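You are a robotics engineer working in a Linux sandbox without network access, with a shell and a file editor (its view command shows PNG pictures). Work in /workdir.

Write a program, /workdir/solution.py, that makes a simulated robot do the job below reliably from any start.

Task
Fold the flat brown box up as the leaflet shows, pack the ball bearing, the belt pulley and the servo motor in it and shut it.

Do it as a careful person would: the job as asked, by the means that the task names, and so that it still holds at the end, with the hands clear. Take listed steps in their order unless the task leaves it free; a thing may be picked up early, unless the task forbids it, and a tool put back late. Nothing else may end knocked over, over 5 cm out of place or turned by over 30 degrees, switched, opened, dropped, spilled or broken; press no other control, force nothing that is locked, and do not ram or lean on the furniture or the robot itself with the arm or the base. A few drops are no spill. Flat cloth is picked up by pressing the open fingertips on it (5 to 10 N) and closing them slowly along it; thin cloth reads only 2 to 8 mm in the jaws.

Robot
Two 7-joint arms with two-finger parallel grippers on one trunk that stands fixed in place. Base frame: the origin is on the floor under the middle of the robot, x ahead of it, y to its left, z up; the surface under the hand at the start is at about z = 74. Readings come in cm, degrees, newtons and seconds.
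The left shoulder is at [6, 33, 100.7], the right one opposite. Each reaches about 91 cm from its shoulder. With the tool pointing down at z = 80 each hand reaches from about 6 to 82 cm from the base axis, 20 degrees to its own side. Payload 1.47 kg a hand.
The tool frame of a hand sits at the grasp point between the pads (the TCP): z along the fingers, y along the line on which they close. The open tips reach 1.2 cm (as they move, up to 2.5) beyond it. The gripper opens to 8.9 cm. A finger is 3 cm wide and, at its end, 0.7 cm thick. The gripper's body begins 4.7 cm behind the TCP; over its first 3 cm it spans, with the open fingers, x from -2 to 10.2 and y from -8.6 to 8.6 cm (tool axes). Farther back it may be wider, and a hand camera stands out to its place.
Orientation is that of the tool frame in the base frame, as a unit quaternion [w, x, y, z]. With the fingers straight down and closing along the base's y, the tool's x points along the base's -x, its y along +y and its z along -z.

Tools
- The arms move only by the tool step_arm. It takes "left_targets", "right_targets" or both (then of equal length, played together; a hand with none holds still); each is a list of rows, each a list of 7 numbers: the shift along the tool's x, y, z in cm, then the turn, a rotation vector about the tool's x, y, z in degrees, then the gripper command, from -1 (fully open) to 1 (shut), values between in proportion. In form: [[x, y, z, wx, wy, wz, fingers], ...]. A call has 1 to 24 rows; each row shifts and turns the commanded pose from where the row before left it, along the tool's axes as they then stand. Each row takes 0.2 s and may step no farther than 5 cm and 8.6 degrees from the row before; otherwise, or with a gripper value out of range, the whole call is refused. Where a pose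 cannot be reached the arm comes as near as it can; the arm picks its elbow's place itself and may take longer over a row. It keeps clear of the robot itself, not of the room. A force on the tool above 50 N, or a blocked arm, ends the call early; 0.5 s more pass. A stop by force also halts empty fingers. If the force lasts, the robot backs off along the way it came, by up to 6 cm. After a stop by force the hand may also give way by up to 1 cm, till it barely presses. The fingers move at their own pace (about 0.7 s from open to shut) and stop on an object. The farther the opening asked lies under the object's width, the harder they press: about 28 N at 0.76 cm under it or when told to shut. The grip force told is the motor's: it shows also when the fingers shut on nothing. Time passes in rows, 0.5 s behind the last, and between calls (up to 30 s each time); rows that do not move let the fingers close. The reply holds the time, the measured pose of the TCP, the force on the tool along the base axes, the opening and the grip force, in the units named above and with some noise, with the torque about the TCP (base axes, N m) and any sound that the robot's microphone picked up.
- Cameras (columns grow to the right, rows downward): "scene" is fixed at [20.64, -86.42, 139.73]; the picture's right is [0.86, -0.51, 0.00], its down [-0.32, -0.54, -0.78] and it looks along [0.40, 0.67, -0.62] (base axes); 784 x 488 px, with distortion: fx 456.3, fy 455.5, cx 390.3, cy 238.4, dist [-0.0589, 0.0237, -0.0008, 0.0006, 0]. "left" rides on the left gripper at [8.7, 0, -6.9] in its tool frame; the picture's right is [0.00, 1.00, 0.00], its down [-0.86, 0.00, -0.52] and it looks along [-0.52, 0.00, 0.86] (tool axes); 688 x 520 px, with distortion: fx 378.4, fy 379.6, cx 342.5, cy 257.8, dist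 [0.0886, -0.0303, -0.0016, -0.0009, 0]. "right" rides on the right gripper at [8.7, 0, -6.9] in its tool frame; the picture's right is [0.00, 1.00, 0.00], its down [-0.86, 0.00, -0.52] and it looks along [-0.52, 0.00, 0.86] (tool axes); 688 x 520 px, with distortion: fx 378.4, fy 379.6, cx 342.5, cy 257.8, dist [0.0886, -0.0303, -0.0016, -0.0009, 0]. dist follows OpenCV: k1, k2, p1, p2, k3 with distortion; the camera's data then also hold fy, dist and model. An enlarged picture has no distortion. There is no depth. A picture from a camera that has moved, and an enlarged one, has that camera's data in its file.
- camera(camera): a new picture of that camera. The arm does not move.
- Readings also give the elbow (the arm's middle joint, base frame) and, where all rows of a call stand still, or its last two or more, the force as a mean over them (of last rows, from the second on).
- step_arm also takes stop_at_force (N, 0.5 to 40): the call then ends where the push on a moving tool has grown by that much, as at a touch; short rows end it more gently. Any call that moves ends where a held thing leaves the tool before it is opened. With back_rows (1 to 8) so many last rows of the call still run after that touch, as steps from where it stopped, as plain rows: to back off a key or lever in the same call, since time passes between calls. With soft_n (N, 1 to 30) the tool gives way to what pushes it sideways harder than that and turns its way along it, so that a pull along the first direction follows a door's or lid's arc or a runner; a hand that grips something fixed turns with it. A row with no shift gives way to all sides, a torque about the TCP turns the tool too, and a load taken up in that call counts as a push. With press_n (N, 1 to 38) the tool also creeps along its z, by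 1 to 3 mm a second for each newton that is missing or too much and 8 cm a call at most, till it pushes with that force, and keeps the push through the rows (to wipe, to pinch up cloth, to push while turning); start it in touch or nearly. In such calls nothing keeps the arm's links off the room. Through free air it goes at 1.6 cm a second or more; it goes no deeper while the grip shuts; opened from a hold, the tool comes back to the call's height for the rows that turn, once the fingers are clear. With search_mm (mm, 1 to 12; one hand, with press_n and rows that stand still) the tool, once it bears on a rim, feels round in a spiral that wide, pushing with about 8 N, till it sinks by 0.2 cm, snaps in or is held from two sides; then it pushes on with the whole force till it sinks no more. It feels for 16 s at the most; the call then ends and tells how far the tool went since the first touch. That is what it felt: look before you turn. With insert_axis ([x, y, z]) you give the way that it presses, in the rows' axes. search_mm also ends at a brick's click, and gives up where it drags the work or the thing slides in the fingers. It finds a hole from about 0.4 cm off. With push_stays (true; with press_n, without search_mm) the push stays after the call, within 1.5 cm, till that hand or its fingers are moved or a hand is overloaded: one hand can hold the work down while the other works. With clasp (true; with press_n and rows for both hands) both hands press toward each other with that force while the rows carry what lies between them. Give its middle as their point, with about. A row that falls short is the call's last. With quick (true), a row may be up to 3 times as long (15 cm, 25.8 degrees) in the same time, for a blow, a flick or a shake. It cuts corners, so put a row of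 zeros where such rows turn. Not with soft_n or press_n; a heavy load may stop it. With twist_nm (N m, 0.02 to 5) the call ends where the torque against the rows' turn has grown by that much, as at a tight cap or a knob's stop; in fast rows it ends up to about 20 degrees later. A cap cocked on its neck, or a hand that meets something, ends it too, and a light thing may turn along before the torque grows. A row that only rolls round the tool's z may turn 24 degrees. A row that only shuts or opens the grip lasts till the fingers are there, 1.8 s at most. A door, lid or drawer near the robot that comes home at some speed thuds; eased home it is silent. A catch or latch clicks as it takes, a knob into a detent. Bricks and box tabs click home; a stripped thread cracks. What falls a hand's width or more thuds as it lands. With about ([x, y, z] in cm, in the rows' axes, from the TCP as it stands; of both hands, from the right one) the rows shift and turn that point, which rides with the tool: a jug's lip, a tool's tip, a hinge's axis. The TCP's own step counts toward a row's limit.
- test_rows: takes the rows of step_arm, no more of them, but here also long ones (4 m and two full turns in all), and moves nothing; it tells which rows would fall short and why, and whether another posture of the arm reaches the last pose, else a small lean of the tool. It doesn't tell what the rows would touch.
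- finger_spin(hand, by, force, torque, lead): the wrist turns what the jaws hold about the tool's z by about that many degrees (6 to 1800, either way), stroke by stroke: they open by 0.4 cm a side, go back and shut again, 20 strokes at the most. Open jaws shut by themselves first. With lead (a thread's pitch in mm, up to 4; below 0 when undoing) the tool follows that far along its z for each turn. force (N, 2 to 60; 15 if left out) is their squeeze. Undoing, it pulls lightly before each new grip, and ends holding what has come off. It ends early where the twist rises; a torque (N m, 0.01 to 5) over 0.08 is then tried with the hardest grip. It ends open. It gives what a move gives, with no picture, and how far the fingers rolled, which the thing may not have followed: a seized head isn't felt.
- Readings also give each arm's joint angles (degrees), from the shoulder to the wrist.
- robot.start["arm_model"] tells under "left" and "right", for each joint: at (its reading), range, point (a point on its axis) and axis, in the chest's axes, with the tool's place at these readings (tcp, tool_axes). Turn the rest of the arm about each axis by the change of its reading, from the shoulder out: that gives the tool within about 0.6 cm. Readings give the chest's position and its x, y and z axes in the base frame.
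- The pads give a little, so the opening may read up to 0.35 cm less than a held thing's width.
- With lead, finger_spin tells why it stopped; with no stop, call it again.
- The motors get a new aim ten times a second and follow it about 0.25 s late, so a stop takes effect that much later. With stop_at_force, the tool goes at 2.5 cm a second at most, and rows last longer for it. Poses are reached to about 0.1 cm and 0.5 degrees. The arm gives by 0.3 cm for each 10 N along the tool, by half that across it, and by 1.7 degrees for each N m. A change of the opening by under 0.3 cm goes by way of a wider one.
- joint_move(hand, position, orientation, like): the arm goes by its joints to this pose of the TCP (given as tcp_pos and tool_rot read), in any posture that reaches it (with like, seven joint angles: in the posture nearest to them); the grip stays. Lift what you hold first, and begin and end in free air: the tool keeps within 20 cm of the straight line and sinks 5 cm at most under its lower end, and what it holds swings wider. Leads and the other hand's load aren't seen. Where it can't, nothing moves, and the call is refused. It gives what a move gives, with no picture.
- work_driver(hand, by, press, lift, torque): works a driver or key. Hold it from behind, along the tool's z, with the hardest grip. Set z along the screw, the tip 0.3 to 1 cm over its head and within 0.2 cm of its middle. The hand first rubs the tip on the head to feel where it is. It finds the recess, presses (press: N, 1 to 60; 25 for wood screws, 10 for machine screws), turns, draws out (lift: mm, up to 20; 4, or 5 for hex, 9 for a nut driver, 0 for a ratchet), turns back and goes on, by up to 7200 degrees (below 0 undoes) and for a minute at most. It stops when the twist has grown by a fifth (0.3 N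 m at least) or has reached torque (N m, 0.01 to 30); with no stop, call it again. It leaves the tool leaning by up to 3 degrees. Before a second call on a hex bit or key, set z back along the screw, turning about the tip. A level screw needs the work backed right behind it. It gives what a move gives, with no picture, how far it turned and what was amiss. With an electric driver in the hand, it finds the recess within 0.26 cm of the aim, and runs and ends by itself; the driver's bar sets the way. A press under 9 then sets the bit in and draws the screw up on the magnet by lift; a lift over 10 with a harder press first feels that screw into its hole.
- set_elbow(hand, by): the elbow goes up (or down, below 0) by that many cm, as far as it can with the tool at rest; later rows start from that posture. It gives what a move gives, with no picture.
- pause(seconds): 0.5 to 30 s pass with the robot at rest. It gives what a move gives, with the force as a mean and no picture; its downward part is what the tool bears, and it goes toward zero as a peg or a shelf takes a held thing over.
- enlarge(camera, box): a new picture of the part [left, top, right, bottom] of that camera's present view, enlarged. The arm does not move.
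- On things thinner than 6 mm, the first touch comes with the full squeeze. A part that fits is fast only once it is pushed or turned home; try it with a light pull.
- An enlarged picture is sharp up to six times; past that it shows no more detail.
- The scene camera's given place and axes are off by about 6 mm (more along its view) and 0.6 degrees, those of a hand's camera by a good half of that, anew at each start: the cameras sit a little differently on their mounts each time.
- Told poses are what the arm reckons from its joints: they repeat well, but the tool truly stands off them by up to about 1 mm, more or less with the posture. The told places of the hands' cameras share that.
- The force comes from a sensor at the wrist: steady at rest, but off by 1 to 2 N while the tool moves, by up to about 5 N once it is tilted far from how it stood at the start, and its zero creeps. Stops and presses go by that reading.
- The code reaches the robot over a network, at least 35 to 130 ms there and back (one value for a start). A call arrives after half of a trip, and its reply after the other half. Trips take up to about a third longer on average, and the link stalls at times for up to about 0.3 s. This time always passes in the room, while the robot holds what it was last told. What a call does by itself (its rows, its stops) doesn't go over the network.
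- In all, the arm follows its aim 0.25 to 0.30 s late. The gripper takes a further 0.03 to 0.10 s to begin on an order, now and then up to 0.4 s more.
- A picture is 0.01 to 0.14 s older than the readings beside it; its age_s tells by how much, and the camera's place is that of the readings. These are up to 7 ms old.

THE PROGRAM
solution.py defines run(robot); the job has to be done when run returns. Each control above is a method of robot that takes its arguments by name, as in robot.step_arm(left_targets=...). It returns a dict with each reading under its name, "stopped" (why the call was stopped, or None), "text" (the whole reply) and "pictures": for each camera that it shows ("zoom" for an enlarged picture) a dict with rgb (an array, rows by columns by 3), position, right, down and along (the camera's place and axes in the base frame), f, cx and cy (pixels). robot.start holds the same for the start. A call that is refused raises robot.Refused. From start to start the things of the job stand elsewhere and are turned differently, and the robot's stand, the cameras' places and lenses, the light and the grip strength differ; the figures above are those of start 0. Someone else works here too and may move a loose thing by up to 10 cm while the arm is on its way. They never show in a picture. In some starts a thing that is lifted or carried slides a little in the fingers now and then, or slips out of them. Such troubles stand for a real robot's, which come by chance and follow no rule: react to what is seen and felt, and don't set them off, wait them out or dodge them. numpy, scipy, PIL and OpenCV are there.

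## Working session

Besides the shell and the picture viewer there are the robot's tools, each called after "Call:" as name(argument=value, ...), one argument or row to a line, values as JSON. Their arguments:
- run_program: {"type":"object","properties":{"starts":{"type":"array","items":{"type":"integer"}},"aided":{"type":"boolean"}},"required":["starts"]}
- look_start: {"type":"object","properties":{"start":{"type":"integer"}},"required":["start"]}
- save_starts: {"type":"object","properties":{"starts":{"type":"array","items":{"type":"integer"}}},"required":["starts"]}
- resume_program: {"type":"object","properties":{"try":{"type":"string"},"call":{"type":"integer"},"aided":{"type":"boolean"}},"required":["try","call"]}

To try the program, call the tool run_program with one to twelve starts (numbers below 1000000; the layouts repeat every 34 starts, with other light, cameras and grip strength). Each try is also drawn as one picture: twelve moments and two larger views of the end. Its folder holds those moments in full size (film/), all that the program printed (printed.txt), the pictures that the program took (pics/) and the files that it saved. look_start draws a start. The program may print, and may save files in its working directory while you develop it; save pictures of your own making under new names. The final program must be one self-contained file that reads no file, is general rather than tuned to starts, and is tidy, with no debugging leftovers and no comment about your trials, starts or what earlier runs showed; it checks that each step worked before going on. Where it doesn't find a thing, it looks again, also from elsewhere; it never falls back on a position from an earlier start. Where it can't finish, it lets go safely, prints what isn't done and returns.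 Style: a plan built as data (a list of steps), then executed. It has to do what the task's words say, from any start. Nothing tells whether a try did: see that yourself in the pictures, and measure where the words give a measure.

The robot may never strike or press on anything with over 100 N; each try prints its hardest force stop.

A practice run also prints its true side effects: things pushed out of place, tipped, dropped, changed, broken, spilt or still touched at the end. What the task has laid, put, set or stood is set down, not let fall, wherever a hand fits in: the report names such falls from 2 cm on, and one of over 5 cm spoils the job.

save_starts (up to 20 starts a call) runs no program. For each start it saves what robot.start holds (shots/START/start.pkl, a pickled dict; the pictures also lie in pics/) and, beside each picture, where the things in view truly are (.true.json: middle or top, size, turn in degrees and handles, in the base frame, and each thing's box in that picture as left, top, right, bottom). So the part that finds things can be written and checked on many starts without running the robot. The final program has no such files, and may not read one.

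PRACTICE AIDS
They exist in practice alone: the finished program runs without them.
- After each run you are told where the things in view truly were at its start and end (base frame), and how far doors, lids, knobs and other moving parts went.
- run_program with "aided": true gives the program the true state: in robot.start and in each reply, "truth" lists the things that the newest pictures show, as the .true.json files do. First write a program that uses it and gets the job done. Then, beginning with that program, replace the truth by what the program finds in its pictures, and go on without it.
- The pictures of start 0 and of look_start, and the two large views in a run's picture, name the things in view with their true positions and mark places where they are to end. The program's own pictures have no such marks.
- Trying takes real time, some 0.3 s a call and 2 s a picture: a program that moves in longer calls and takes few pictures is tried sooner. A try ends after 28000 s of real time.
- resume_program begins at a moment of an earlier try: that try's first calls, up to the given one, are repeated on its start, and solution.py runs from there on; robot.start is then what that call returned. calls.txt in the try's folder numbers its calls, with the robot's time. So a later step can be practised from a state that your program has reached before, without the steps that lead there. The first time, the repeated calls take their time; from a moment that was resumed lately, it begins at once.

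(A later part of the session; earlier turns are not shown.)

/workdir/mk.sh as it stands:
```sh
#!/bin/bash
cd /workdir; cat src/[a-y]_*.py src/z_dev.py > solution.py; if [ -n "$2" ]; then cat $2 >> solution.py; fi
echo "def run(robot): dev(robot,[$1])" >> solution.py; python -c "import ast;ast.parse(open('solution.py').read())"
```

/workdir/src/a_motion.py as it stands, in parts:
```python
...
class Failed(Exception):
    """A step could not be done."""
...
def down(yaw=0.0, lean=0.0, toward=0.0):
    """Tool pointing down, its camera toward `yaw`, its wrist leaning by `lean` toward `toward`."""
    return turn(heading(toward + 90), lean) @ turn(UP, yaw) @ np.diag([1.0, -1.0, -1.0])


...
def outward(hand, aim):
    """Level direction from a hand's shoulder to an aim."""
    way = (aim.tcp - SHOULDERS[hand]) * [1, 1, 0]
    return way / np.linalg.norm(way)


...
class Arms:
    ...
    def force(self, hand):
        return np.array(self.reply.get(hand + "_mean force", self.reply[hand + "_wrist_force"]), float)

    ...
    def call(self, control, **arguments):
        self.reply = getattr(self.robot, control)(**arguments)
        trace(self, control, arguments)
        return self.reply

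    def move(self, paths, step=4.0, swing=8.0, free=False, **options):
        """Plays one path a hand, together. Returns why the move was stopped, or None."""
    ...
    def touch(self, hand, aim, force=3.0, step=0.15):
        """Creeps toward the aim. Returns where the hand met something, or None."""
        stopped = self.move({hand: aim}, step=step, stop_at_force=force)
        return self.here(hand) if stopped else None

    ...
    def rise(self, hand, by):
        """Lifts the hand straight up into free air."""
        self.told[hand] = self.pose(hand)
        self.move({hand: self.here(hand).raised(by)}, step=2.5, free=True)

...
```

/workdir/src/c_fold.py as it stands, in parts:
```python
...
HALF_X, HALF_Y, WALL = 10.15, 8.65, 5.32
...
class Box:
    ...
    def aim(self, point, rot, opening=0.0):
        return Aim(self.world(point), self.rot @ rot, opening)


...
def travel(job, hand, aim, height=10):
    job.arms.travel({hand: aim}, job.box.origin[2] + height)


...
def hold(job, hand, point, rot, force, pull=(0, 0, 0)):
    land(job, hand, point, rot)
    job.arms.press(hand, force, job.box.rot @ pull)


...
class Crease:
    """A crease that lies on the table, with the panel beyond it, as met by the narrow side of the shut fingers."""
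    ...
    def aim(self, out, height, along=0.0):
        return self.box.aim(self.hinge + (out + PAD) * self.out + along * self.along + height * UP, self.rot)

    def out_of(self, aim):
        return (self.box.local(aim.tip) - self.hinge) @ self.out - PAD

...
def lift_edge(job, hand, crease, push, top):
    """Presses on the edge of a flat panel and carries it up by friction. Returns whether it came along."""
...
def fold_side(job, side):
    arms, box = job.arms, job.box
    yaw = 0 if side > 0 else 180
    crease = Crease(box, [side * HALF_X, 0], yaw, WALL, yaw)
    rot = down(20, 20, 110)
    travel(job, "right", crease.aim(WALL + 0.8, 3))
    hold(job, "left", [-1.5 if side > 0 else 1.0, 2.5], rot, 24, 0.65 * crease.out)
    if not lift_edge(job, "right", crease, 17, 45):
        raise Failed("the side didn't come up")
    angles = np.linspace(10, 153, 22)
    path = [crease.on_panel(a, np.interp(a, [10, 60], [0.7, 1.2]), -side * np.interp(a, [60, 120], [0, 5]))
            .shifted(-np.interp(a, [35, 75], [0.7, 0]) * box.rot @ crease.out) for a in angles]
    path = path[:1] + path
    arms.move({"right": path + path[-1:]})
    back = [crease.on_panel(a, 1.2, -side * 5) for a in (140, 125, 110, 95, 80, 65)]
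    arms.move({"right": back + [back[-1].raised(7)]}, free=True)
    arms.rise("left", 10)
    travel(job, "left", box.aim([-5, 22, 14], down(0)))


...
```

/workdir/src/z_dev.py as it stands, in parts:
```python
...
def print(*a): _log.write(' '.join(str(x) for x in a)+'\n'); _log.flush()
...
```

Call:
resume_program(
  try="027_start4",
  call=64,
  aided=true,
)

```text
start 4: the program ran to its end; ended at 219 s after 27 calls; force stops 0; side effects: spares box is still touched; picture: runs/028_start4/film.png
truly, at the start (base frame, cm): flat brown box middle [57.1, -11.5, 74.1], turned 176.0 degrees; ball bearing middle [64.2, 15.6, 74.9], turned -74.0 degrees; flat brown box inside top [57.1, -11.7, 74.3], turned 176.0 degrees; belt pulley middle [65.1, 25.3, 74.9], turned 76.0 degrees; servo motor middle [56.3, 15.7, 74.9], turned 77.0 degrees; flat brown box back wall middle [56.2, -22.8, 74.1], turned to -0.0 degrees (shut 90.0, open 0.0); flat brown box right back ear middle [43.5, -21.7, 74.1], turned to 0.0 degrees (shut 90.0, open 0.0); flat brown box right side middle [44.3, -10.5, 74.1], turned to 0.0 degrees (shut 90.0, open 0.0); flat brown box lid middle [55.4, -33.6, 74.1], turned to 0.0 degrees (shut 90.0, open 0.0); flat brown box right lid wing middle [43.6, -33.0, 74.1], turned to 0.0 degrees (shut 90.0, open 0.0); flat brown box left back ear middle [69.0, -23.7, 74.1], turned to 0.0 degrees (shut 90.0, open 0.0); flat brown box front wall middle [57.9, -0.2, 74.1], turned to -0.0 degrees (shut 90.0, open 0.0); flat brown box right front ear middle [45.2, 0.7, 74.1], turned to -0.0 degrees (shut 90.0, open 0.0); flat brown box left side middle [69.9, -12.5, 74.1], turned to 0.0 degrees (shut 90.0, open 0.0); flat brown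 box wall top middle [58.2, 2.8, 74.1], turned to -0.0 degrees (shut 90.0, open 0.0); flat brown box left lid wing middle [67.1, -34.8, 74.1], turned to 0.0 degrees (shut 90.0, open 0.0)
truly, at the end (base frame, cm): flat brown box middle [53.0, -16.0, 74.1], turned 180.0 degrees; ball bearing middle [64.2, 15.6, 74.9], turned -74.0 degrees; flat brown box inside top [53.0, -16.2, 74.3], turned 180.0 degrees; belt pulley middle [65.1, 25.3, 74.9], turned 76.0 degrees; flat brown box back wall middle [53.0, -27.3, 74.1], turned to 0.1 degrees (shut 90.0, open 0.0); flat brown box front wall middle [53.0, -4.7, 74.2], turned to 0.5 degrees (shut 90.0, open 0.0); flat brown box right back ear middle [44.8, -24.9, 77.5], turned to 79.6 degrees (shut 90.0, open 0.0); flat brown box right front ear middle [44.9, -7.2, 77.5], turned to 79.8 degrees (shut 90.0, open 0.0); flat brown box left back ear middle [61.2, -24.9, 77.6], turned to 79.3 degrees (shut 90.0, open 0.0); flat brown box wall top middle [53.0, -1.7, 74.2], turned to -0.5 degrees (shut 90.0, open 0.0); flat brown box right side middle [42.1, -16.0, 76.7], turned to 73.3 degrees (shut 90.0, open 0.0); flat brown box left side middle [64.0, -16.0, 76.7], turned to 71.7 degrees (shut 90.0, open 0.0); flat brown box inner wall middle [53.0, 1.2, 74.2], turned to -0.5 degrees (shut 90.0, open 0.0); flat brown box lid middle [53.0, -38.1, 74.2], turned to -0.1 degrees (shut 90.0, open 0.0); flat brown box right lid wing middle [41.2, -38.5, 74.2], turned to 0.0 degrees (shut 90.0, open 0.0); flat brown box left lid wing middle [64.7, -38.5, 74.2], turned to 0.0 degrees (shut 90.0, open 0.0)
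truly, parts that move: flat brown box back wall turns from 90 (shut) to 0 (open) degrees: -0 at the start, -0.5 to 0.1 on the way, 0.1 at the end; flat brown box right back ear turns from 90 (shut) to 0 (open) degrees: 0 at the start, -6.1 to 152 on the way, 79.6 at the end; flat brown box right side turns from 90 (shut) to 0 (open) degrees: 0 at the start, 0 to 84.8 on the way, 73.3 at the end; flat brown box lid turns from 90 (shut) to 0 (open) degrees: 0 at the start, -0.1 to 0.2 on the way, -0.1 at the end; flat brown box right lid wing turns from 90 (shut) to 0 (open) degrees: 0 at the start, 0 to 0 on the way, 0 at the end; flat brown box left back ear turns from 90 (shut) to 0 (open) degrees: 0 at the start, -0.7 to 151.6 on the way, 79.3 at the end; flat brown box front wall turns from 90 (shut) to 0 (open) degrees: -0 at the start, -0 to 0.5 on the way, 0.5 at the end; flat brown box right front ear turns from 90 (shut) to 0 (open) degrees: -0 at the start, -6 to 152.2 on the way, 79.8 at the end
```

```bash
cd /workdir && ./lg
```

```text
/workdir/runs/028_start4/
Sf=72 Sn=73 Eff=80 Efn=80 Ebf=79 Ebn=80
== front1 t= 177.7
  1 mv R[1.69 -5.09 1.74] box[0.0 0.0 0.2]0/0 
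  2 mv L[-0.02 21.02 9.93] 
  3 mv R[-0.01 -3.08 1.36] 
  4 touch R[-0.02 -3.01 0.50] box[0.0 0.0 0.1]0/0 
  5 press R[-0.03 -2.99 0.35]F[2.5 -0.8 18.7] 
  6 mv L[-0.05 22.00 0.62] 
  7 touch L[0.03 22.01 0.07] 
  8 mv L[-0.02 22.02 0.11] 
  9 touch L[-0.04 21.32 0.16] 
 10 mv L[-0.01 21.31 0.08]F[-1.1 4.6 1.5] 
 11 mv L[-0.01 21.30 0.08]F[-1.5 7.0 2.3] 
 12 mv L[0.04 17.71 7.48] 
 13 mv L[0.01 22.39 0.23] 
came False
 14 mv L[0.01 19.83 3.98] 
 15 mv L[0.03 17.80 6.99] 
 16 mv L[0.06 14.91 9.16] 
 17 mv L[0.04 11.32 10.22] 
 18 mv L[0.08 10.41 10.30] 
 19 mv L[0.09 9.52 10.09] 
 20 mv L[0.07 8.77 9.80] 
 21 mv L[0.12 8.08 9.38] 
 22 mv L[0.09 7.49 8.89] 
 23 mv L[0.07 7.03 8.33] 
 24 mv L[0.05 6.67 7.64] 
 25 mv L[0.05 6.41 6.96] 
 26 mv L[0.10 6.28 6.26] 
 27 mv L[0.04 6.32 5.51] 
END Sf=72 Sn=73 Eff=80 Efn=80 Ebf=79 Ebn=80
```

```bash
cd /workdir && cat > dev/x.py <<'E'
def front1(job):
    arms, box = job.arms, job.box
    for push in (12,17):
        crease = Crease(box, [0, HALF_Y], 90, 11.05, 90)
        came=lift_edge(job, "left", crease, push, 40)
        print('came', came)
        if came: break
E
./mk.sh "(front1,)" dev/x.py
```

```text
(no output)
```

Call:
resume_program(
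  try="028_start4",
  call=69,
  aided=true,
)

```text
start 4: the program ran to its end; ended at 220 s after 16 calls; force stops 0; side effects: spares box is still touched; picture: runs/029_start4/film.png
truly, at the start (base frame, cm): flat brown box middle [57.1, -11.5, 74.1], turned 176.0 degrees; ball bearing middle [64.2, 15.6, 74.9], turned -74.0 degrees; flat brown box inside top [57.1, -11.7, 74.3], turned 176.0 degrees; belt pulley middle [65.1, 25.3, 74.9], turned 76.0 degrees; servo motor middle [56.3, 15.7, 74.9], turned 77.0 degrees; flat brown box back wall middle [56.2, -22.8, 74.1], turned to -0.0 degrees (shut 90.0, open 0.0); flat brown box right back ear middle [43.5, -21.7, 74.1], turned to 0.0 degrees (shut 90.0, open 0.0); flat brown box right side middle [44.3, -10.5, 74.1], turned to 0.0 degrees (shut 90.0, open 0.0); flat brown box lid middle [55.4, -33.6, 74.1], turned to 0.0 degrees (shut 90.0, open 0.0); flat brown box right lid wing middle [43.6, -33.0, 74.1], turned to 0.0 degrees (shut 90.0, open 0.0); flat brown box left back ear middle [69.0, -23.7, 74.1], turned to 0.0 degrees (shut 90.0, open 0.0); flat brown box front wall middle [57.9, -0.2, 74.1], turned to -0.0 degrees (shut 90.0, open 0.0); flat brown box right front ear middle [45.2, 0.7, 74.1], turned to -0.0 degrees (shut 90.0, open 0.0); flat brown box left side middle [69.9, -12.5, 74.1], turned to 0.0 degrees (shut 90.0, open 0.0); flat brown box wall top middle [58.2, 2.8, 74.1], turned to -0.0 degrees (shut 90.0, open 0.0); flat brown box left lid wing middle [67.1, -34.8, 74.1], turned to 0.0 degrees (shut 90.0, open 0.0)
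truly, at the end (base frame, cm): flat brown box middle [53.0, -16.2, 74.1], turned 180.0 degrees; ball bearing middle [64.2, 15.6, 74.9], turned -74.0 degrees; flat brown box inside top [53.0, -16.4, 74.3], turned 180.0 degrees; belt pulley middle [65.1, 25.3, 74.9], turned 76.0 degrees; servo motor middle [56.3, 15.7, 74.9], turned 77.0 degrees; flat brown box inner wall middle [53.2, 1.0, 74.4], turned to -1.6 degrees (shut 90.0, open 0.0); flat brown box back wall middle [52.9, -27.6, 74.1], turned to 0.1 degrees (shut 90.0, open 0.0); flat brown box wall top middle [53.1, -1.9, 74.2], turned to 5.9 degrees (shut 90.0, open 0.0); flat brown box right back ear middle [44.8, -25.0, 77.5], turned to 79.6 degrees (shut 90.0, open 0.0); flat brown box left back ear middle [61.2, -25.2, 77.6], turned to 79.3 degrees (shut 90.0, open 0.0); flat brown box front wall middle [53.1, -4.9, 74.2], turned to 0.1 degrees (shut 90.0, open 0.0); flat brown box right side middle [42.1, -16.2, 76.7], turned to 73.3 degrees (shut 90.0, open 0.0); flat brown box left side middle [64.0, -16.3, 76.7], turned to 71.7 degrees (shut 90.0, open 0.0); flat brown box right front ear middle [45.0, -7.3, 77.5], turned to 79.8 degrees (shut 90.0, open 0.0); flat brown box lid middle [52.9, -38.4, 74.2], turned to -0.1 degrees (shut 90.0, open 0.0); flat brown box right lid wing middle [41.1, -38.6, 74.2], turned to 0.0 degrees (shut 90.0, open 0.0)
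truly, parts that move: flat brown box back wall turns from 90 (shut) to 0 (open) degrees: -0 at the start, -0 to 0.1 on the way, 0.1 at the end; flat brown box right back ear turns from 90 (shut) to 0 (open) degrees: 0 at the start, 0 to 79.7 on the way, 79.6 at the end; flat brown box right side turns from 90 (shut) to 0 (open) degrees: 0 at the start, 0 to 73.4 on the way, 73.3 at the end; flat brown box lid turns from 90 (shut) to 0 (open) degrees: 0 at the start, -0.1 to 0 on the way, -0.1 at the end; flat brown box right lid wing turns from 90 (shut) to 0 (open) degrees: 0 at the start, 0 to 0 on the way, 0 at the end; flat brown box left back ear turns from 90 (shut) to 0 (open) degrees: 0 at the start, 0 to 79.4 on the way, 79.3 at the end; flat brown box front wall turns from 90 (shut) to 0 (open) degrees: -0 at the start, -0 to 0.4 on the way, 0.1 at the end; flat brown box right front ear turns from 90 (shut) to 0 (open) degrees: -0 at the start, -0 to 79.8 on the way, 79.8 at the end
```

```bash
cd /workdir && ./lg
```

```text
/workdir/runs/029_start4/
Sf=72 Sn=73 Efn=80 Ebf=79 Ebn=80
== front1 t= 188.3
  1 mv L[0.00 22.04 0.56] R[-0.01 -3.00 0.36]F[2.0 -0.6 19.7] box[0.0 0.0 0.1]0/0 
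  2 touch L[-0.07 21.97 0.06] 
  3 mv L[0.06 22.00 0.17] 
  4 touch L[0.07 21.33 0.20] 
  5 mv L[0.04 21.33 0.07]F[-0.9 6.8 2.3] 
  6 mv L[0.08 21.29 0.08]F[-3.1 11.2 5.7] box[0.0 -0.1 0.1]0/0 
  7 mv L[-0.04 18.08 6.61] IW=-2
  8 mv L[-0.05 22.40 0.21] R[-0.02 -3.08 0.34]F[0.6 -2.2 21.1] WT=1
came False
  9 mv L[0.01 22.00 0.67] 
 10 touch L[0.00 22.02 0.08] 
 11 mv L[0.01 21.90 0.20] 
 12 touch L[-0.00 21.28 0.20] IW=-1
 13 mv L[0.02 21.24 0.11]F[-2.3 8.3 3.4] 
 14 mv L[0.19 21.10 0.08]F[-2.0 14.2 4.8] box[0.0 -0.2 0.1]0/0 
 15 mv L[0.01 17.67 6.38] box[0.0 -0.3 0.1]0/0 WT=6 IW=-2
 16 mv L[0.01 22.35 0.25] box[0.0 -0.2 0.1]0/0 
came False
END Sf=72 Sn=73 Efn=80 Ebf=79 Ebn=80 WT=6 IW=-2
```

```bash
cd /workdir && cat > dev/x.py <<'E'
def front1(job):
    arms, box = job.arms, job.box
    hand='left'; push=13
    crease = Crease(box, [0, 14.3], 90, 5.4, 90)
    outside = crease.length + 0.8
    travel(job, hand, crease.aim(outside, 0.6), 0)
    touched = arms.touch(hand, crease.aim(outside, -0.4))
    table = touched.tip[2] - job.box.origin[2] if touched else -0.2
    arms.move({hand: [crease.aim(outside, table + 0.3), crease.aim(outside, table + 0.1)]})
    touched = arms.touch(hand, crease.aim(crease.length - 0.8, table + 0.1), force=4, step=0.1)
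    crease.hinge += (crease.out_of(touched) - crease.length) * crease.out
    edge = crease.length
    out = job.box.rot @ crease.out
    sunk = table - 0.1 - 0.02 * push * out @ outward(hand, touched)
    bite = push / 25
    arms.move({hand: [crease.aim(edge, sunk)] + [crease.aim(edge - bite, sunk)] * 3})
    bite += np.clip((push - arms.force(hand) @ out) / 15, 0, 0.8)
    arms.move({hand: [crease.aim(edge - bite, sunk)] * 3})
    print('bite',bite,'sunk',sunk)
    def at(fw, top, overlap, bite):
        f=np.radians(fw); t=np.radians(fw+top)
        knee=np.array([-5.65+5.65*np.cos(f), 5.65*np.sin(f)])
        if fw+top<=90:
            p=knee+5.4*np.array([np.cos(t),np.sin(t)])+[0.15*np.sin(t)-bite, sunk-overlap]
        else:
            p=knee+(5.4-overlap)*np.array([np.cos(t),np.sin(t)])+0.15*np.array([np.sin(t),-np.cos(t)])+[-bite,0.15]
        return crease.aim(*p)
    K=np.array([[0,0,0,bite],[0,15,0,bite],[0,35,0.6,0.6*bite],[15,35,1,0.3],[45,35,1,0],[85,35,1,0],[92,60,1.2,0],[92,90,1.4,0]])
    for a,b in zip(K[:-1],K[1:]):
        n=int(max(abs(b-a)[:2])/5)+1
        arms.move({hand:[at(*(a+(b-a)*s)) for s in np.linspace(0,1,n+1)[1:]]})
E
./mk.sh "(front1,)" dev/x.py
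```

```text
(no output)
```

Call:
resume_program(
  try="028_start4",
  call=69,
  aided=true,
)

```text
start 4: the program ran to its end; ended at 211 s after 13 calls; force stops 0; side effects: spares box is still touched; picture: runs/030_start4/film.png
truly, at the start (base frame, cm): flat brown box middle [57.1, -11.5, 74.1], turned 176.0 degrees; ball bearing middle [64.2, 15.6, 74.9], turned -74.0 degrees; flat brown box inside top [57.1, -11.7, 74.3], turned 176.0 degrees; belt pulley middle [65.1, 25.3, 74.9], turned 76.0 degrees; servo motor middle [56.3, 15.7, 74.9], turned 77.0 degrees; flat brown box back wall middle [56.2, -22.8, 74.1], turned to -0.0 degrees (shut 90.0, open 0.0); flat brown box right back ear middle [43.5, -21.7, 74.1], turned to 0.0 degrees (shut 90.0, open 0.0); flat brown box right side middle [44.3, -10.5, 74.1], turned to 0.0 degrees (shut 90.0, open 0.0); flat brown box lid middle [55.4, -33.6, 74.1], turned to 0.0 degrees (shut 90.0, open 0.0); flat brown box right lid wing middle [43.6, -33.0, 74.1], turned to 0.0 degrees (shut 90.0, open 0.0); flat brown box left back ear middle [69.0, -23.7, 74.1], turned to 0.0 degrees (shut 90.0, open 0.0); flat brown box front wall middle [57.9, -0.2, 74.1], turned to -0.0 degrees (shut 90.0, open 0.0); flat brown box right front ear middle [45.2, 0.7, 74.1], turned to -0.0 degrees (shut 90.0, open 0.0); flat brown box left side middle [69.9, -12.5, 74.1], turned to 0.0 degrees (shut 90.0, open 0.0); flat brown box wall top middle [58.2, 2.8, 74.1], turned to -0.0 degrees (shut 90.0, open 0.0); flat brown box left lid wing middle [67.1, -34.8, 74.1], turned to 0.0 degrees (shut 90.0, open 0.0)
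truly, at the end (base frame, cm): flat brown box middle [53.0, -16.2, 74.1], turned 180.0 degrees; ball bearing middle [64.2, 15.6, 74.9], turned -74.0 degrees; flat brown box inside top [53.0, -16.3, 74.3], turned 180.0 degrees; belt pulley middle [65.1, 25.3, 74.9], turned 76.0 degrees; servo motor middle [56.3, 15.7, 74.9], turned 77.0 degrees; flat brown box back wall middle [53.0, -27.5, 74.1], turned to 0.1 degrees (shut 90.0, open 0.0); flat brown box right back ear middle [44.8, -25.0, 77.5], turned to 79.6 degrees (shut 90.0, open 0.0); flat brown box front wall middle [53.1, -4.8, 74.2], turned to 0.0 degrees (shut 90.0, open 0.0); flat brown box right front ear middle [44.9, -7.3, 77.5], turned to 79.8 degrees (shut 90.0, open 0.0); flat brown box left back ear middle [61.2, -25.1, 77.6], turned to 79.3 degrees (shut 90.0, open 0.0); flat brown box left front ear middle [61.3, -7.3, 77.6], turned to 79.5 degrees (shut 90.0, open 0.0); flat brown box wall top middle [53.1, -1.8, 74.2], turned to 5.3 degrees (shut 90.0, open 0.0); flat brown box right side middle [42.1, -16.1, 76.7], turned to 73.3 degrees (shut 90.0, open 0.0); flat brown box left side middle [64.0, -16.2, 76.7], turned to 71.7 degrees (shut 90.0, open 0.0); flat brown box inner wall middle [53.1, 1.1, 74.4], turned to -1.6 degrees (shut 90.0, open 0.0); flat brown box lid middle [52.9, -38.3, 74.2], turned to -0.1 degrees (shut 90.0, open 0.0)
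truly, parts that move: flat brown box back wall turns from 90 (shut) to 0 (open) degrees: -0 at the start, -0 to 0.1 on the way, 0.1 at the end; flat brown box right back ear turns from 90 (shut) to 0 (open) degrees: 0 at the start, 0 to 79.7 on the way, 79.6 at the end; flat brown box right side turns from 90 (shut) to 0 (open) degrees: 0 at the start, 0 to 73.3 on the way, 73.3 at the end; flat brown box lid turns from 90 (shut) to 0 (open) degrees: 0 at the start, -0.1 to 0 on the way, -0.1 at the end; flat brown box right lid wing turns from 90 (shut) to 0 (open) degrees: 0 at the start, 0 to 0 on the way, 0 at the end; flat brown box left back ear turns from 90 (shut) to 0 (open) degrees: 0 at the start, 0 to 79.4 on the way, 79.3 at the end; flat brown box front wall turns from 90 (shut) to 0 (open) degrees: -0 at the start, -0 to 8.6 on the way, 0 at the end; flat brown box right front ear turns from 90 (shut) to 0 (open) degrees: -0 at the start, -0 to 79.8 on the way, 79.8 at the end
```

```bash
cd /workdir && ./lg
```

```text
/workdir/runs/030_start4/
Sf=72 Sn=73 Eff=80 Efn=80 Ebf=79 Ebn=80
== front1 t= 188.3
  1 mv L[0.00 22.04 0.56] R[-0.01 -3.00 0.36]F[2.0 -0.6 19.7] box[0.0 0.0 0.1]0/0 
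  2 touch L[-0.07 21.97 0.06] 
  3 mv L[0.06 22.00 0.17] 
  4 touch L[0.07 21.33 0.20] 
  5 mv L[0.04 21.33 0.07]F[-0.9 6.9 2.3] 
  6 mv L[0.06 21.23 0.05]F[-2.0 11.5 4.0] box[0.0 -0.1 0.1]0/0 
bite 0.9259999999999999 sunk 0.08791997727351208
  7 mv L[0.07 21.15 1.16]F[-0.5 10.3 0.5] R[-0.01 -3.09 0.35]F[0.9 -2.7 20.6] FW=3 WT=3 IW=2
  8 mv L[0.11 20.83 2.35]F[-0.8 12.4 2.0] box[0.0 -0.2 0.1]0/0 FW=4 WT=8 IW=7
  9 mv L[0.10 19.70 4.70]F[-0.4 9.4 3.7] FW=9 WT=20 IW=15
 10 mv L[0.03 15.33 8.41] FW=0 WT=5 IW=-2
 11 mv L[-0.04 8.67 9.67] 
 12 mv L[-0.04 6.48 7.87] 
 13 mv L[-0.08 6.04 5.73] 
END Sf=72 Sn=73 Eff=80 Efn=80 Ebf=79 Ebn=80 WT=5 IW=-2
```

```bash
cd /workdir && cat > dev/x.py <<'E'
def front1(job):
    arms, box = job.arms, job.box
    hand='left'
    crease = Crease(box, [0, 14.3], 90, 5.4, 90)
    print(lift_edge(job,hand,crease,14,65))
    def at(fw, top, overlap, bite):
        f=np.radians(fw); t=np.radians(fw+top)
        knee=np.array([-5.65+5.65*np.cos(f), 5.65*np.sin(f)])
        if fw+top<=90:
            p=knee+5.4*np.array([np.cos(t),np.sin(t)])+[0.15*np.sin(t)-bite, -overlap]
        else:
            p=knee+(5.4-overlap)*np.array([np.cos(t),np.sin(t)])+0.15*np.array([np.sin(t),-np.cos(t)])+[-bite,0.15]
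        return crease.aim(p[0],max(p[1],0.2))
    K=np.array([[0,12,1,0],[0,25,1,0.4],[10,35,1,0.5],[25,35,1,0.3],[45,35,1,0],[85,35,1,0],[92,60,1.2,0],[92,90,1.4,0]])
    arms.move({hand:at(*K[0])})
    for a,b in zip(K[:-1],K[1:]):
        n=int(max(abs(b-a)[:2])/5)+1
        arms.move({hand:[at(*(a+(b-a)*s)) for s in np.linspace(0,1,n+1)[1:]]})
E
./mk.sh "(front1,)" dev/x.py
```

```text
(no output)
```

Call:
resume_program(
  try="028_start4",
  call=69,
  aided=true,
)

```text
start 4: the program ran to its end; ended at 217 s after 16 calls; force stops 0; side effects: spares box is still touched; spares box inner is still touched; picture: runs/031_start4/film.png
truly, at the start (base frame, cm): flat brown box middle [57.1, -11.5, 74.1], turned 176.0 degrees; ball bearing middle [64.2, 15.6, 74.9], turned -74.0 degrees; flat brown box inside top [57.1, -11.7, 74.3], turned 176.0 degrees; belt pulley middle [65.1, 25.3, 74.9], turned 76.0 degrees; servo motor middle [56.3, 15.7, 74.9], turned 77.0 degrees; flat brown box back wall middle [56.2, -22.8, 74.1], turned to -0.0 degrees (shut 90.0, open 0.0); flat brown box right back ear middle [43.5, -21.7, 74.1], turned to 0.0 degrees (shut 90.0, open 0.0); flat brown box right side middle [44.3, -10.5, 74.1], turned to 0.0 degrees (shut 90.0, open 0.0); flat brown box lid middle [55.4, -33.6, 74.1], turned to 0.0 degrees (shut 90.0, open 0.0); flat brown box right lid wing middle [43.6, -33.0, 74.1], turned to 0.0 degrees (shut 90.0, open 0.0); flat brown box left back ear middle [69.0, -23.7, 74.1], turned to 0.0 degrees (shut 90.0, open 0.0); flat brown box front wall middle [57.9, -0.2, 74.1], turned to -0.0 degrees (shut 90.0, open 0.0); flat brown box right front ear middle [45.2, 0.7, 74.1], turned to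 -0.0 degrees (shut 90.0, open 0.0); flat brown box left side middle [69.9, -12.5, 74.1], turned to 0.0 degrees (shut 90.0, open 0.0); flat brown box wall top middle [58.2, 2.8, 74.1], turned to -0.0 degrees (shut 90.0, open 0.0); flat brown box left lid wing middle [67.1, -34.8, 74.1], turned to 0.0 degrees (shut 90.0, open 0.0)
truly, at the end (base frame, cm): flat brown box middle [53.0, -16.3, 74.1], turned 179.0 degrees; ball bearing middle [64.2, 15.6, 74.9], turned -74.0 degrees; flat brown box inside top [53.0, -16.5, 74.3], turned 179.0 degrees; belt pulley middle [65.1, 25.3, 74.9], turned 76.0 degrees; servo motor middle [56.3, 15.7, 74.9], turned 77.0 degrees; flat brown box inner wall middle [53.1, -10.8, 80.6], turned to 58.6 degrees (shut 90.0, open 0.0); flat brown box wall top middle [53.1, -8.2, 79.8], turned to 14.9 degrees (shut 90.0, open 0.0); flat brown box front wall middle [53.1, -7.8, 76.8], turned to 94.3 degrees (shut 90.0, open 0.0); flat brown box back wall middle [52.9, -27.6, 74.1], turned to 0.1 degrees (shut 90.0, open 0.0); flat brown box right back ear middle [44.9, -25.1, 77.5], turned to 79.6 degrees (shut 90.0, open 0.0); flat brown box left back ear middle [61.1, -25.2, 77.5], turned to 79.3 degrees (shut 90.0, open 0.0); flat brown box right front ear middle [44.9, -8.8, 77.5], turned to 108.0 degrees (shut 90.0, open 0.0); flat brown box left front ear middle [61.4, -9.1, 77.5], turned to 110.1 degrees (shut 90.0, open 0.0); flat brown box right side middle [42.2, -16.2, 76.7], turned to 74.1 degrees (shut 90.0, open 0.0); flat brown box left side middle [64.0, -16.4, 76.7], turned to 73.0 degrees (shut 90.0, open 0.0); flat brown box lid middle [52.8, -38.4, 74.2], turned to -0.1 degrees (shut 90.0, open 0.0)
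truly, parts that move: flat brown box back wall turns from 90 (shut) to 0 (open) degrees: -0 at the start, -0 to 0.1 on the way, 0.1 at the end; flat brown box right back ear turns from 90 (shut) to 0 (open) degrees: 0 at the start, 0 to 79.7 on the way, 79.6 at the end; flat brown box right side turns from 90 (shut) to 0 (open) degrees: 0 at the start, 0 to 74.1 on the way, 74.1 at the end; flat brown box lid turns from 90 (shut) to 0 (open) degrees: 0 at the start, -0.1 to 0 on the way, -0.1 at the end; flat brown box right lid wing turns from 90 (shut) to 0 (open) degrees: 0 at the start, 0 to 0 on the way, 0 at the end; flat brown box left back ear turns from 90 (shut) to 0 (open) degrees: 0 at the start, 0 to 79.4 on the way, 79.3 at the end; flat brown box front wall turns from 90 (shut) to 0 (open) degrees: -0 at the start, -0.1 to 94.3 on the way, 94.3 at the end; flat brown box right front ear turns from 90 (shut) to 0 (open) degrees: -0 at the start, -0 to 108 on the way, 108 at the end
```

```bash
cd /workdir && ./lg
```

```text
/workdir/runs/031_start4/
Sf=72 Sn=73 Eff=80 Efn=80 Ebf=79 Ebn=80
== front1 t= 188.3
  1 mv L[0.00 22.04 0.56] R[-0.01 -3.00 0.36]F[2.0 -0.6 19.7] box[0.0 0.0 0.1]0/0 
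  2 touch L[-0.07 21.97 0.06] 
  3 mv L[0.06 22.00 0.17] 
  4 touch L[0.07 21.33 0.20] 
  5 mv L[0.05 21.34 0.08]F[-1.1 8.0 2.7] 
  6 mv L[0.06 21.23 0.05]F[-2.0 11.5 4.0] box[0.0 -0.1 0.1]0/0 
  7 mv L[0.24 18.32 4.62]F[-3.6 11.2 12.0] R[-0.02 -3.28 0.37]F[0.5 -5.2 20.6] box[0.0 -0.3 0.1]0/0 WT=14 IW=49
  8 mv L[-0.03 22.39 0.26] R[-0.02 -3.28 0.37]F[2.1 -4.2 18.9] WT=4 IW=21
True
  9 mv L[0.00 21.23 0.19] 
 10 mv L[0.06 20.53 1.33] WT=5
 11 mv L[0.02 19.28 3.81] FW=8 WT=9 IW=31
 12 mv L[0.02 17.93 6.07]F[0.3 1.9 -0.9] FW=15 WT=13 IW=38
 13 mv L[0.02 15.33 8.38]F[0.0 2.6 0.3] FW=32 WT=14 IW=41
 14 mv L[0.03 8.64 9.77]F[-0.3 1.5 2.5] Sf=71 Sn=72 Eff=83 Efn=83 FW=72 WT=15 IW=43
 15 mv L[0.07 6.18 8.34]F[-0.7 -0.2 5.9] Sf=70 Eff=91 Efn=90 FW=83 WT=17 IW=54
 16 mv L[0.16 5.29 7.10]F[0.3 -4.0 13.9] box[0.0 -0.3 0.1]-1/0 Sf=73 Sn=74 Eff=110 Efn=108 FW=94 WT=15 IW=59
END Sf=73 Sn=74 Eff=110 Efn=108 Ebf=79 Ebn=80 FW=94 WT=15 IW=59
```

```bash
cd /workdir && cat $(find runs/025_start4 -name log.txt) | grep -v 'STOP.*as much' | sed -n 1,50p
```

```text
== park t= 0.0
  1 jm L[-17.36 32.35 25.28] w8.88 box[0.0 0.0 0.1]0/0 
  2 jm R[-12.98 -31.52 25.29] w8.88 
== fold_side -1 t= 7.7
  3 mv R[-17.43 -2.44 11.28] 
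  4 mv R[-17.89 -0.04 3.00] 
  5 mv L[1.02 2.45 1.33] 
  6 touch L[1.06 2.45 0.49] 
  7 press L[0.98 2.50 0.40]F[6.7 -2.4 22.5] box[-0.1 -0.0 0.1]0/0 
  8 mv R[-17.83 -0.04 0.62] 
  9 touch R[-17.73 0.05 -0.02] 
 10 mv R[-17.74 0.01 0.13] 
 11 touch R[-17.07 -0.06 0.10] 
 12 mv R[-17.06 0.05 0.11]F[-11.6 -0.8 5.7] 
 13 mv R[-17.05 0.04 0.11]F[-17.9 -2.1 9.1] 
 14 mv R[-16.05 -0.02 2.98]F[-21.8 -2.2 8.6] box[-0.0 0.1 0.1]0/0 Sn=33
 15 mv R[-18.19 0.09 0.24] Sn=11
 16 mv R[-8.30 -5.02 2.65]F[-9.5 -0.2 11.2] Sn=144 Efn=-19 Ebn=-19
 17 mv R[-14.15 -5.07 10.75] Sn=73 Efn=-6 Ebn=-6
 18 mv L[0.01 2.72 7.90] box[-0.7 0.3 0.1]0/0 
 19 mv L[-5.06 22.02 14.02] 
== relocate t= 49.0
== carry_blank t= 49.0
 20 mv R[-11.38 -3.82 10.33] w5.04 box[0.0 0.0 0.1]0/0 
 21 mv R[-10.44 -3.06 3.44] w5.04 
 22 mv R[-10.38 -2.95 3.54] w0.29 box[0.1 0.0 0.1]0/0 Sn=85
 23 mv R[-13.13 -8.65 3.52]F[0.6 1.1 2.7] w0.29 box[-2.9 -4.9 0.2]4/0 
 24 mv R[-13.87 -8.80 12.08] w4.00 box[-3.0 -5.0 0.1]4/0 Sn=73
== relocate t= 63.8
== fold_side 1 t= 63.8
 25 mv R[17.72 -0.09 2.99] box[0.0 0.0 0.1]0/0 
 26 mv L[-1.47 2.51 1.24] 
 27 touch L[-1.46 2.50 0.50] box[0.1 0.0 0.1]0/0 
 28 press L[-1.46 2.52 0.36]F[-8.4 1.4 22.9] 
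 29 mv R[17.75 0.03 0.62] 
 30 touch R[17.72 0.04 0.01] 
 31 mv R[17.84 0.01 0.10] 
 32 touch L[-1.43 2.51 0.36]F[-8.8 2.3 25.4] R[17.02 -0.01 0.12]F[1.8 -0.2 0.6] 
 33 mv R[17.02 0.01 -0.00]F[11.8 1.4 1.3] 
 34 mv R[16.93 -0.11 0.07]F[16.5 0.6 0.2] box[0.0 0.0 0.1]0/0 Sf=1
 35 mv R[15.68 -0.21 3.47]F[13.9 -0.8 5.7] box[0.0 -0.1 0.1]0/0 Sf=40
 36 mv R[18.19 -0.03 0.23] Sf=16
 37 mv R[8.49 -4.84 2.98]F[3.8 1.1 8.6] Sf=139 Eff=-8 Ebf=-8
 38 mv R[14.07 -5.04 10.62] Sf=71 Eff=-1 Ebf=-1
 39 mv L[-1.39 3.01 8.53] box[0.0 0.0 0.1]0/0 
 40 mv L[-4.94 21.98 13.94] 
== relocate t= 102.3
== fold_ears 1 t= 102.3
 41 mv L[-0.07 13.99 11.91] 
```

```bash
cd /workdir && ls runs/031_start4 runs/031_start4/film
```

```text
runs/031_start4:
calls.txt
film
film.png
log.txt
printed.txt
solution.py

runs/031_start4/film:
00_187s.png
01_187s.png
02_197s.png
03_197s.png
04_197s.png
05_197s.png
06_209s.png
07_209s.png
08_209s.png
09_209s.png
10_217s.png
11_217s.png
```

```bash
cd /workdir && python - <<'E'
s=open('src/c_fold.py').read()
s=s.replace("angles = np.linspace(10, 153, 22)","angles = np.linspace(10, 180, 22)")
s=s.replace("for a in (140, 125, 110, 95, 80, 65)]","for a in (160, 145, 130, 115, 100, 85, 70)]")
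s+='''

def between(keys, counts):
    """Rows of numbers that run evenly from each key to the next."""
    keys = np.array(keys, float)
    return [first + share * (last - first) for first, last, count in zip(keys, keys[1:], counts)
            for share in np.linspace(0, 1, count + 1)[1:]]


def roll_front(job):
    arms, box = job.arms, job.box
    travel(job, "left", box.aim([0, 21, 10], down(90)))
    arms.rise("right", 2)
    hold(job, "right", [0, -3], down(0, 28, -90), 20, [0, 0.3, 0])
    crease = Crease(box, [0, 14.3], 90, 5.4, 90)
    if not lift_edge(job, "left", crease, 14, 70):
        raise Failed("the front didn't come up")


def roll_front2(job):
    arms, box = job.arms, job.box

    def at(y, z, opening, lean):
        rot = down(0, lean, 90)
        return box.aim([0, y, z] - rot[:, 1] * opening / 2, rot, opening)

    keys = [(21.5, 0.5, 0, 15), (19.9, 0.5, 0, 15), (19.2, 1.6, 0, 15), (17.7, 4.2, 0, 15), (16.3, 6.1, 0, 15), (14.0, 8.2, 0, 15),
            (10.5, 9.3, 0, 15), (7.8, 8.9, 6.5, 15), (5.9, 7.4, 6.5, 15), (5.3, 5.4, 6.5, 15), (5.4, 4.0, 6.5, 15), (5.5, 3.8, 4, 12),
            (6.0, 2.4, 3.2, 6), (6.7, 1.6, 2.4, 0)]
    counts = [2, 2, 3, 3, 3, 4, 5, 3, 3, 2, 4, 3, 3]
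    travel(job, "left", at(22, 0.8, 0, 15), 3)
    for a, b, n in zip(keys, keys[1:], counts):
        arms.move({"left": [at(*row) for row in between([a, b], [n])]})
    arms.move({"left": [box.aim([0, 8.3, 1.4], down(0), 1.6)] * 3})
    arms.move({"left": [box.aim([0, 8.3, 1.4], down(0), 0)] * 5})
    arms.move({"left": [box.aim([0, 8.3, 1.4], down(0), 3)] * 5})
'''
open('src/c_fold.py','w').write(s)
E
./mk.sh "(park,),(fold_side,-1),(relocate,),(carry_blank,),(relocate,),(fold_side,1),(relocate,),(fold_ears,),(relocate,),(roll_front,),(relocate,),(roll_front2,)"; python - <<'E'
import numpy as np
exec(open('/workdir/src/a_motion.py').read())
print(down(0,15,90).round(2))
E
```

```text
[[ 1.    0.   -0.  ]
 [-0.   -0.97 -0.26]
 [-0.    0.26 -0.97]]
```

Call:
run_program(
  starts=[4],
  aided=true,
)

```text
start 4: the program ran to its end; ended at 147 s after 53 calls; force stops 1, the hardest at 50 N; side effects: spares box front is still touched; spares box right back ear is still touched; picture: runs/032_start4/film.png
truly, at the start (base frame, cm): flat brown box middle [57.1, -11.5, 74.1], turned 176.0 degrees; ball bearing middle [64.2, 15.6, 74.9], turned -74.0 degrees; flat brown box inside top [57.1, -11.7, 74.3], turned 176.0 degrees; belt pulley middle [65.1, 25.3, 74.9], turned 76.0 degrees; servo motor middle [56.3, 15.7, 74.9], turned 77.0 degrees; flat brown box back wall middle [56.2, -22.8, 74.1], turned to -0.0 degrees (shut 90.0, open 0.0); flat brown box right back ear middle [43.5, -21.7, 74.1], turned to 0.0 degrees (shut 90.0, open 0.0); flat brown box right side middle [44.3, -10.5, 74.1], turned to 0.0 degrees (shut 90.0, open 0.0); flat brown box lid middle [55.4, -33.6, 74.1], turned to 0.0 degrees (shut 90.0, open 0.0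); flat brown box right lid wing middle [43.6, -33.0, 74.1], turned to 0.0 degrees (shut 90.0, open 0.0); flat brown box left back ear middle [69.0, -23.7, 74.1], turned to 0.0 degrees (shut 90.0, open 0.0); flat brown box front wall middle [57.9, -0.2, 74.1], turned to -0.0 degrees (shut 90.0, open 0.0); flat brown box right front ear middle [45.2, 0.7, 74.1], turned to -0.0 degrees (shut 90.0, open 0.0); flat brown box left side middle [69.9, -12.5, 74.1], turned to 0.0 degrees (shut 90.0, open 0.0); flat brown box wall top middle [58.2, 2.8, 74.1], turned to -0.0 degrees (shut 90.0, open 0.0); flat brown box left lid wing middle [67.1, -34.8, 74.1], turned to 0.0 degrees (shut 90.0, open 0.0)
truly, at the end (base frame, cm): flat brown box middle [53.1, -16.0, 74.2], turned 180.0 degrees; ball bearing middle [64.2, 15.6, 74.9], turned -74.0 degrees; flat brown box inside top [53.1, -16.2, 74.3], turned 180.0 degrees; belt pulley middle [65.1, 25.3, 74.9], turned 76.0 degrees; servo motor middle [56.3, 15.7, 74.9], turned 77.0 degrees; flat brown box wall top middle [53.2, -1.7, 74.2], turned to 0.4 degrees (shut 90.0, open 0.0); flat brown box front wall middle [53.2, -4.7, 74.1], turned to -0.0 degrees (shut 90.0, open 0.0); flat brown box right back ear middle [40.9, -26.7, 76.5], turned to -36.9 degrees (shut 90.0, open 0.0); flat brown box inner wall middle [53.2, 1.2, 74.2], turned to -0.0 degrees (shut 90.0, open 0.0); flat brown box right front ear middle [40.9, -5.3, 76.5], turned to -37.1 degrees (shut 90.0, open 0.0); flat brown box right lid wing middle [41.3, -38.5, 74.2], turned to 0.0 degrees (shut 90.0, open 0.0); flat brown box left front ear middle [61.1, -7.2, 77.4], turned to 79.4 degrees (shut 90.0, open 0.0); flat brown box back wall middle [53.1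, -27.3, 74.2], turned to 0.0 degrees (shut 90.0, open 0.0); flat brown box right side middle [42.6, -16.0, 76.8], turned to 82.3 degrees (shut 90.0, open 0.0); flat brown box lid middle [53.1, -38.1, 74.2], turned to -0.1 degrees (shut 90.0, open 0.0); flat brown box left back ear middle [61.1, -24.9, 77.4], turned to 79.8 degrees (shut 90.0, open 0.0)
truly, parts that move: flat brown box back wall turns from 90 (shut) to 0 (open) degrees: -0 at the start, -0.6 to 0.2 on the way, 0 at the end; flat brown box right back ear turns from 90 (shut) to 0 (open) degrees: 0 at the start, -78.8 to 0.1 on the way, -36.9 at the end; flat brown box right side turns from 90 (shut) to 0 (open) degrees: 0 at the start, 0 to 161.7 on the way, 82.3 at the end; flat brown box lid turns from 90 (shut) to 0 (open) degrees: 0 at the start, -0.1 to 0.1 on the way, -0.1 at the end; flat brown box right lid wing turns from 90 (shut) to 0 (open) degrees: 0 at the start, 0 to 0 on the way, 0 at the end; flat brown box left back ear turns from 90 (shut) to 0 (open) degrees: 0 at the start, -29 to 151.5 on the way, 79.8 at the end; flat brown box front wall turns from 90 (shut) to 0 (open) degrees: -0 at the start, -0 to 0.3 on the way, -0 at the end; flat brown box right front ear turns from 90 (shut) to 0 (open) degrees: -0 at the start, -78.9 to 0.1 on the way, -37.1 at the end
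```

```bash
cd /workdir && ./lg | grep -v '^ *[0-9]* \(mv\|touch\|jm\) [LR]\[[^]]*\] *$'
```

```text
/workdir/runs/032_start4/

== park t= 0.0
  1 jm L[-17.38 32.38 25.29] w8.88 box[0.0 0.0 0.1]0/0 
  2 jm R[-12.97 -31.51 25.27] w8.88 
== fold_side -1 t= 7.7
  7 press L[0.91 2.51 0.39]F[5.3 -1.9 23.1] box[-0.1 -0.0 0.1]0/0 
 10 mv L[0.90 2.51 0.39]F[4.2 -1.2 25.3] R[-17.83 -0.02 0.12] 
 12 mv R[-17.04 0.01 0.11]F[-11.6 -0.5 5.4] 
 13 mv R[-17.06 -0.01 0.08]F[-17.7 -2.0 9.0] 
 14 mv L[1.04 2.54 0.38]F[7.6 -2.4 23.1] R[-16.02 -0.04 2.98]F[-20.5 -2.2 7.9] box[0.1 0.1 0.1]0/0 Sn=33
 15 mv R[-18.18 -0.00 0.20] Sn=11
 16 mv R[-7.67 -4.81 1.51]F[-14.6 -3.6 24.4] Sn=162 Efn=-79 Ebn=-79
 17 mv R[-13.63 -4.97 10.84] Sn=83 Efn=-37 Ebn=-37
 18 mv L[-0.03 2.73 7.83] box[-0.7 0.4 0.1]1/0 
== relocate t= 50.1
== carry_blank t= 50.1
 20 mv R[-11.26 -3.67 10.40] w5.04 box[0.0 0.0 0.1]0/0 
 21 mv R[-10.47 -2.97 3.57] w5.04 
 22 mv R[-10.38 -3.02 3.44] w0.29 box[0.1 0.0 0.2]0/0 Sn=85
 23 mv R[-13.31 -8.65 3.45] w0.29 box[-3.0 -5.1 0.2]3/0 
 24 mv R[-14.07 -8.70 12.11] w4.00 Sn=83
== relocate t= 65.8
== fold_side 1 t= 65.8
 25 mv R[17.70 -0.13 2.73] box[0.0 0.0 0.2]0/0 
 27 touch L[-1.41 2.50 0.49] box[0.0 0.0 0.1]0/0 
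 28 press L[-1.38 2.48 0.36]F[-7.8 1.2 22.3] box[0.1 0.0 0.1]0/0 
 29 mv L[-1.37 2.48 0.35]F[-8.8 2.6 25.2] R[17.74 -0.02 0.59] 
 32 touch R[17.00 -0.04 0.21]F[1.7 -0.1 0.2] Sf=1
 33 mv R[16.99 -0.00 0.01]F[10.0 0.5 2.2] Sf=0
 34 mv R[16.87 -0.17 0.05]F[17.5 0.3 0.1] box[0.0 -0.1 0.1]0/0 
 35 mv R[15.69 -0.25 3.37]F[14.6 -1.5 5.8] box[-0.1 -0.1 0.1]0/0 Sf=39
 36 mv R[18.17 0.03 0.19] Sf=15
 37 mv L[-1.45 2.37 0.36]F[-8.5 0.1 23.1] R[8.41 -4.78 2.24]F[2.4 -0.5 24.8] Sf=148 Eff=-29 Ebf=-29
 38 mv R[13.66 -4.99 10.81] Sf=76 Eff=-14 Ebf=-14
 39 mv L[-1.32 3.01 8.45] box[-0.1 0.0 0.1]0/0 
== relocate t= 104.8
== fold_ears t= 104.8
 41 mv R[4.90 -13.90 12.06] box[0.0 0.0 0.1]0/0 
 44 press L[-3.08 12.51 0.42]F[-0.8 -2.1 8.9] 
 45 mv R[10.44 12.45 3.76] w5.04 box[0.0 0.0 0.2]0/0 
 46 mv R[10.51 12.62 3.69] w0.32 Sf=85 Eff=1
 47 mv R[8.50 4.72 3.87]F[-0.2 -2.5 1.7] w0.29 box[0.2 0.1 0.2]0/0 Sf=86 Eff=151
 48 mv R[7.03 9.06 12.44] w1.99 Sf=76 Eff=80
 49 mv L[-3.06 12.57 0.39]F[-1.9 0.0 10.6] R[10.57 -12.57 3.79] w4.99 box[0.2 0.1 0.1]0/0 
 50 mv R[10.45 -12.63 3.75]F[2.1 -1.1 0.0] w0.32 box[0.1 0.1 0.2]0/0 Sf=87 Eff=79 Ebf=1 BW=-1
 51 mv L[-3.04 12.44 0.42]F[-0.1 -2.8 9.4] R[8.34 -4.48 3.81]F[-2.2 2.6 -0.3] w0.29 box[0.0 -0.1 0.2]-1/0 Sf=84 Ebf=152 BW=0
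 52 mv R[6.99 -9.01 12.42] w1.99 box[0.2 0.0 0.2]0/0 Sf=77 Ebf=80
 53 mv L[-3.04 12.54 0.48]F[-2.1 0.4 2.2] R[-10.48 -12.54 5.03] w5.47 box[0.1 0.0 0.2]0/0 Sn=82 STOP stopped in row 18 (right hand): the force on the tool passed its limit at 50 N (the readings are from after the stop); the commanded pose is now the measured one
FAILED a hand didn't get where it should
END Sf=77 Sn=82 Eff=79 Efn=-37 Ebf=80 Ebn=-37
```

```bash
cd /workdir && python - <<'E'
s=open('src/c_fold.py').read()
s=s.replace("angles = np.linspace(10, 180, 22)","angles = np.linspace(10, 153, 22)")
s=s.replace("for a in (160, 145, 130, 115, 100, 85, 70)]","for a in (140, 125, 110, 95, 80, 65)]")
open('src/c_fold.py','w').write(s)
E
cat > dev/x.py <<'E'
def front1(job):
    arms, box = job.arms, job.box
    hand='left'
    crease = Crease(box, [0, 14.3], 90, 5.4, 90)
    def at(fw, top, overlap, bite):
        f=np.radians(fw); t=np.radians(fw+top)
        knee=np.array([-5.65+5.65*np.cos(f), 5.65*np.sin(f)])
        if fw+top<=90:
            p=knee+5.4*np.array([np.cos(t),np.sin(t)])+[0.15*np.sin(t)-bite, -overlap]
        else:
            p=knee+(5.4-overlap)*np.array([np.cos(t),np.sin(t)])+0.15*np.array([np.sin(t),-np.cos(t)])+[-bite,0.15]
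        return crease.aim(p[0],max(p[1],0.2))
    K=np.array([[0,15,1,0],[0,35,1,0.3],[5,60,1,0.3],[15,80,1,0.2],[35,90,1.2,0],[60,95,1.2,0],[68,105,1.2,0],[70,120,1.2,0],[72,130,1.2,0]])
    arms.move({hand:at(*K[0])})
    for a,b in zip(K[:-1],K[1:]):
        n=int(max(abs(b-a)[:2])/5)+1
        arms.move({hand:[at(*(a+(b-a)*s)) for s in np.linspace(0,1,n+1)[1:]]})
    for i in range(3): arms.call('pause',seconds=3); print(arms.force('left'))
E
./mk.sh "(front1,)" dev/x.py
```

```text
(no output)
```

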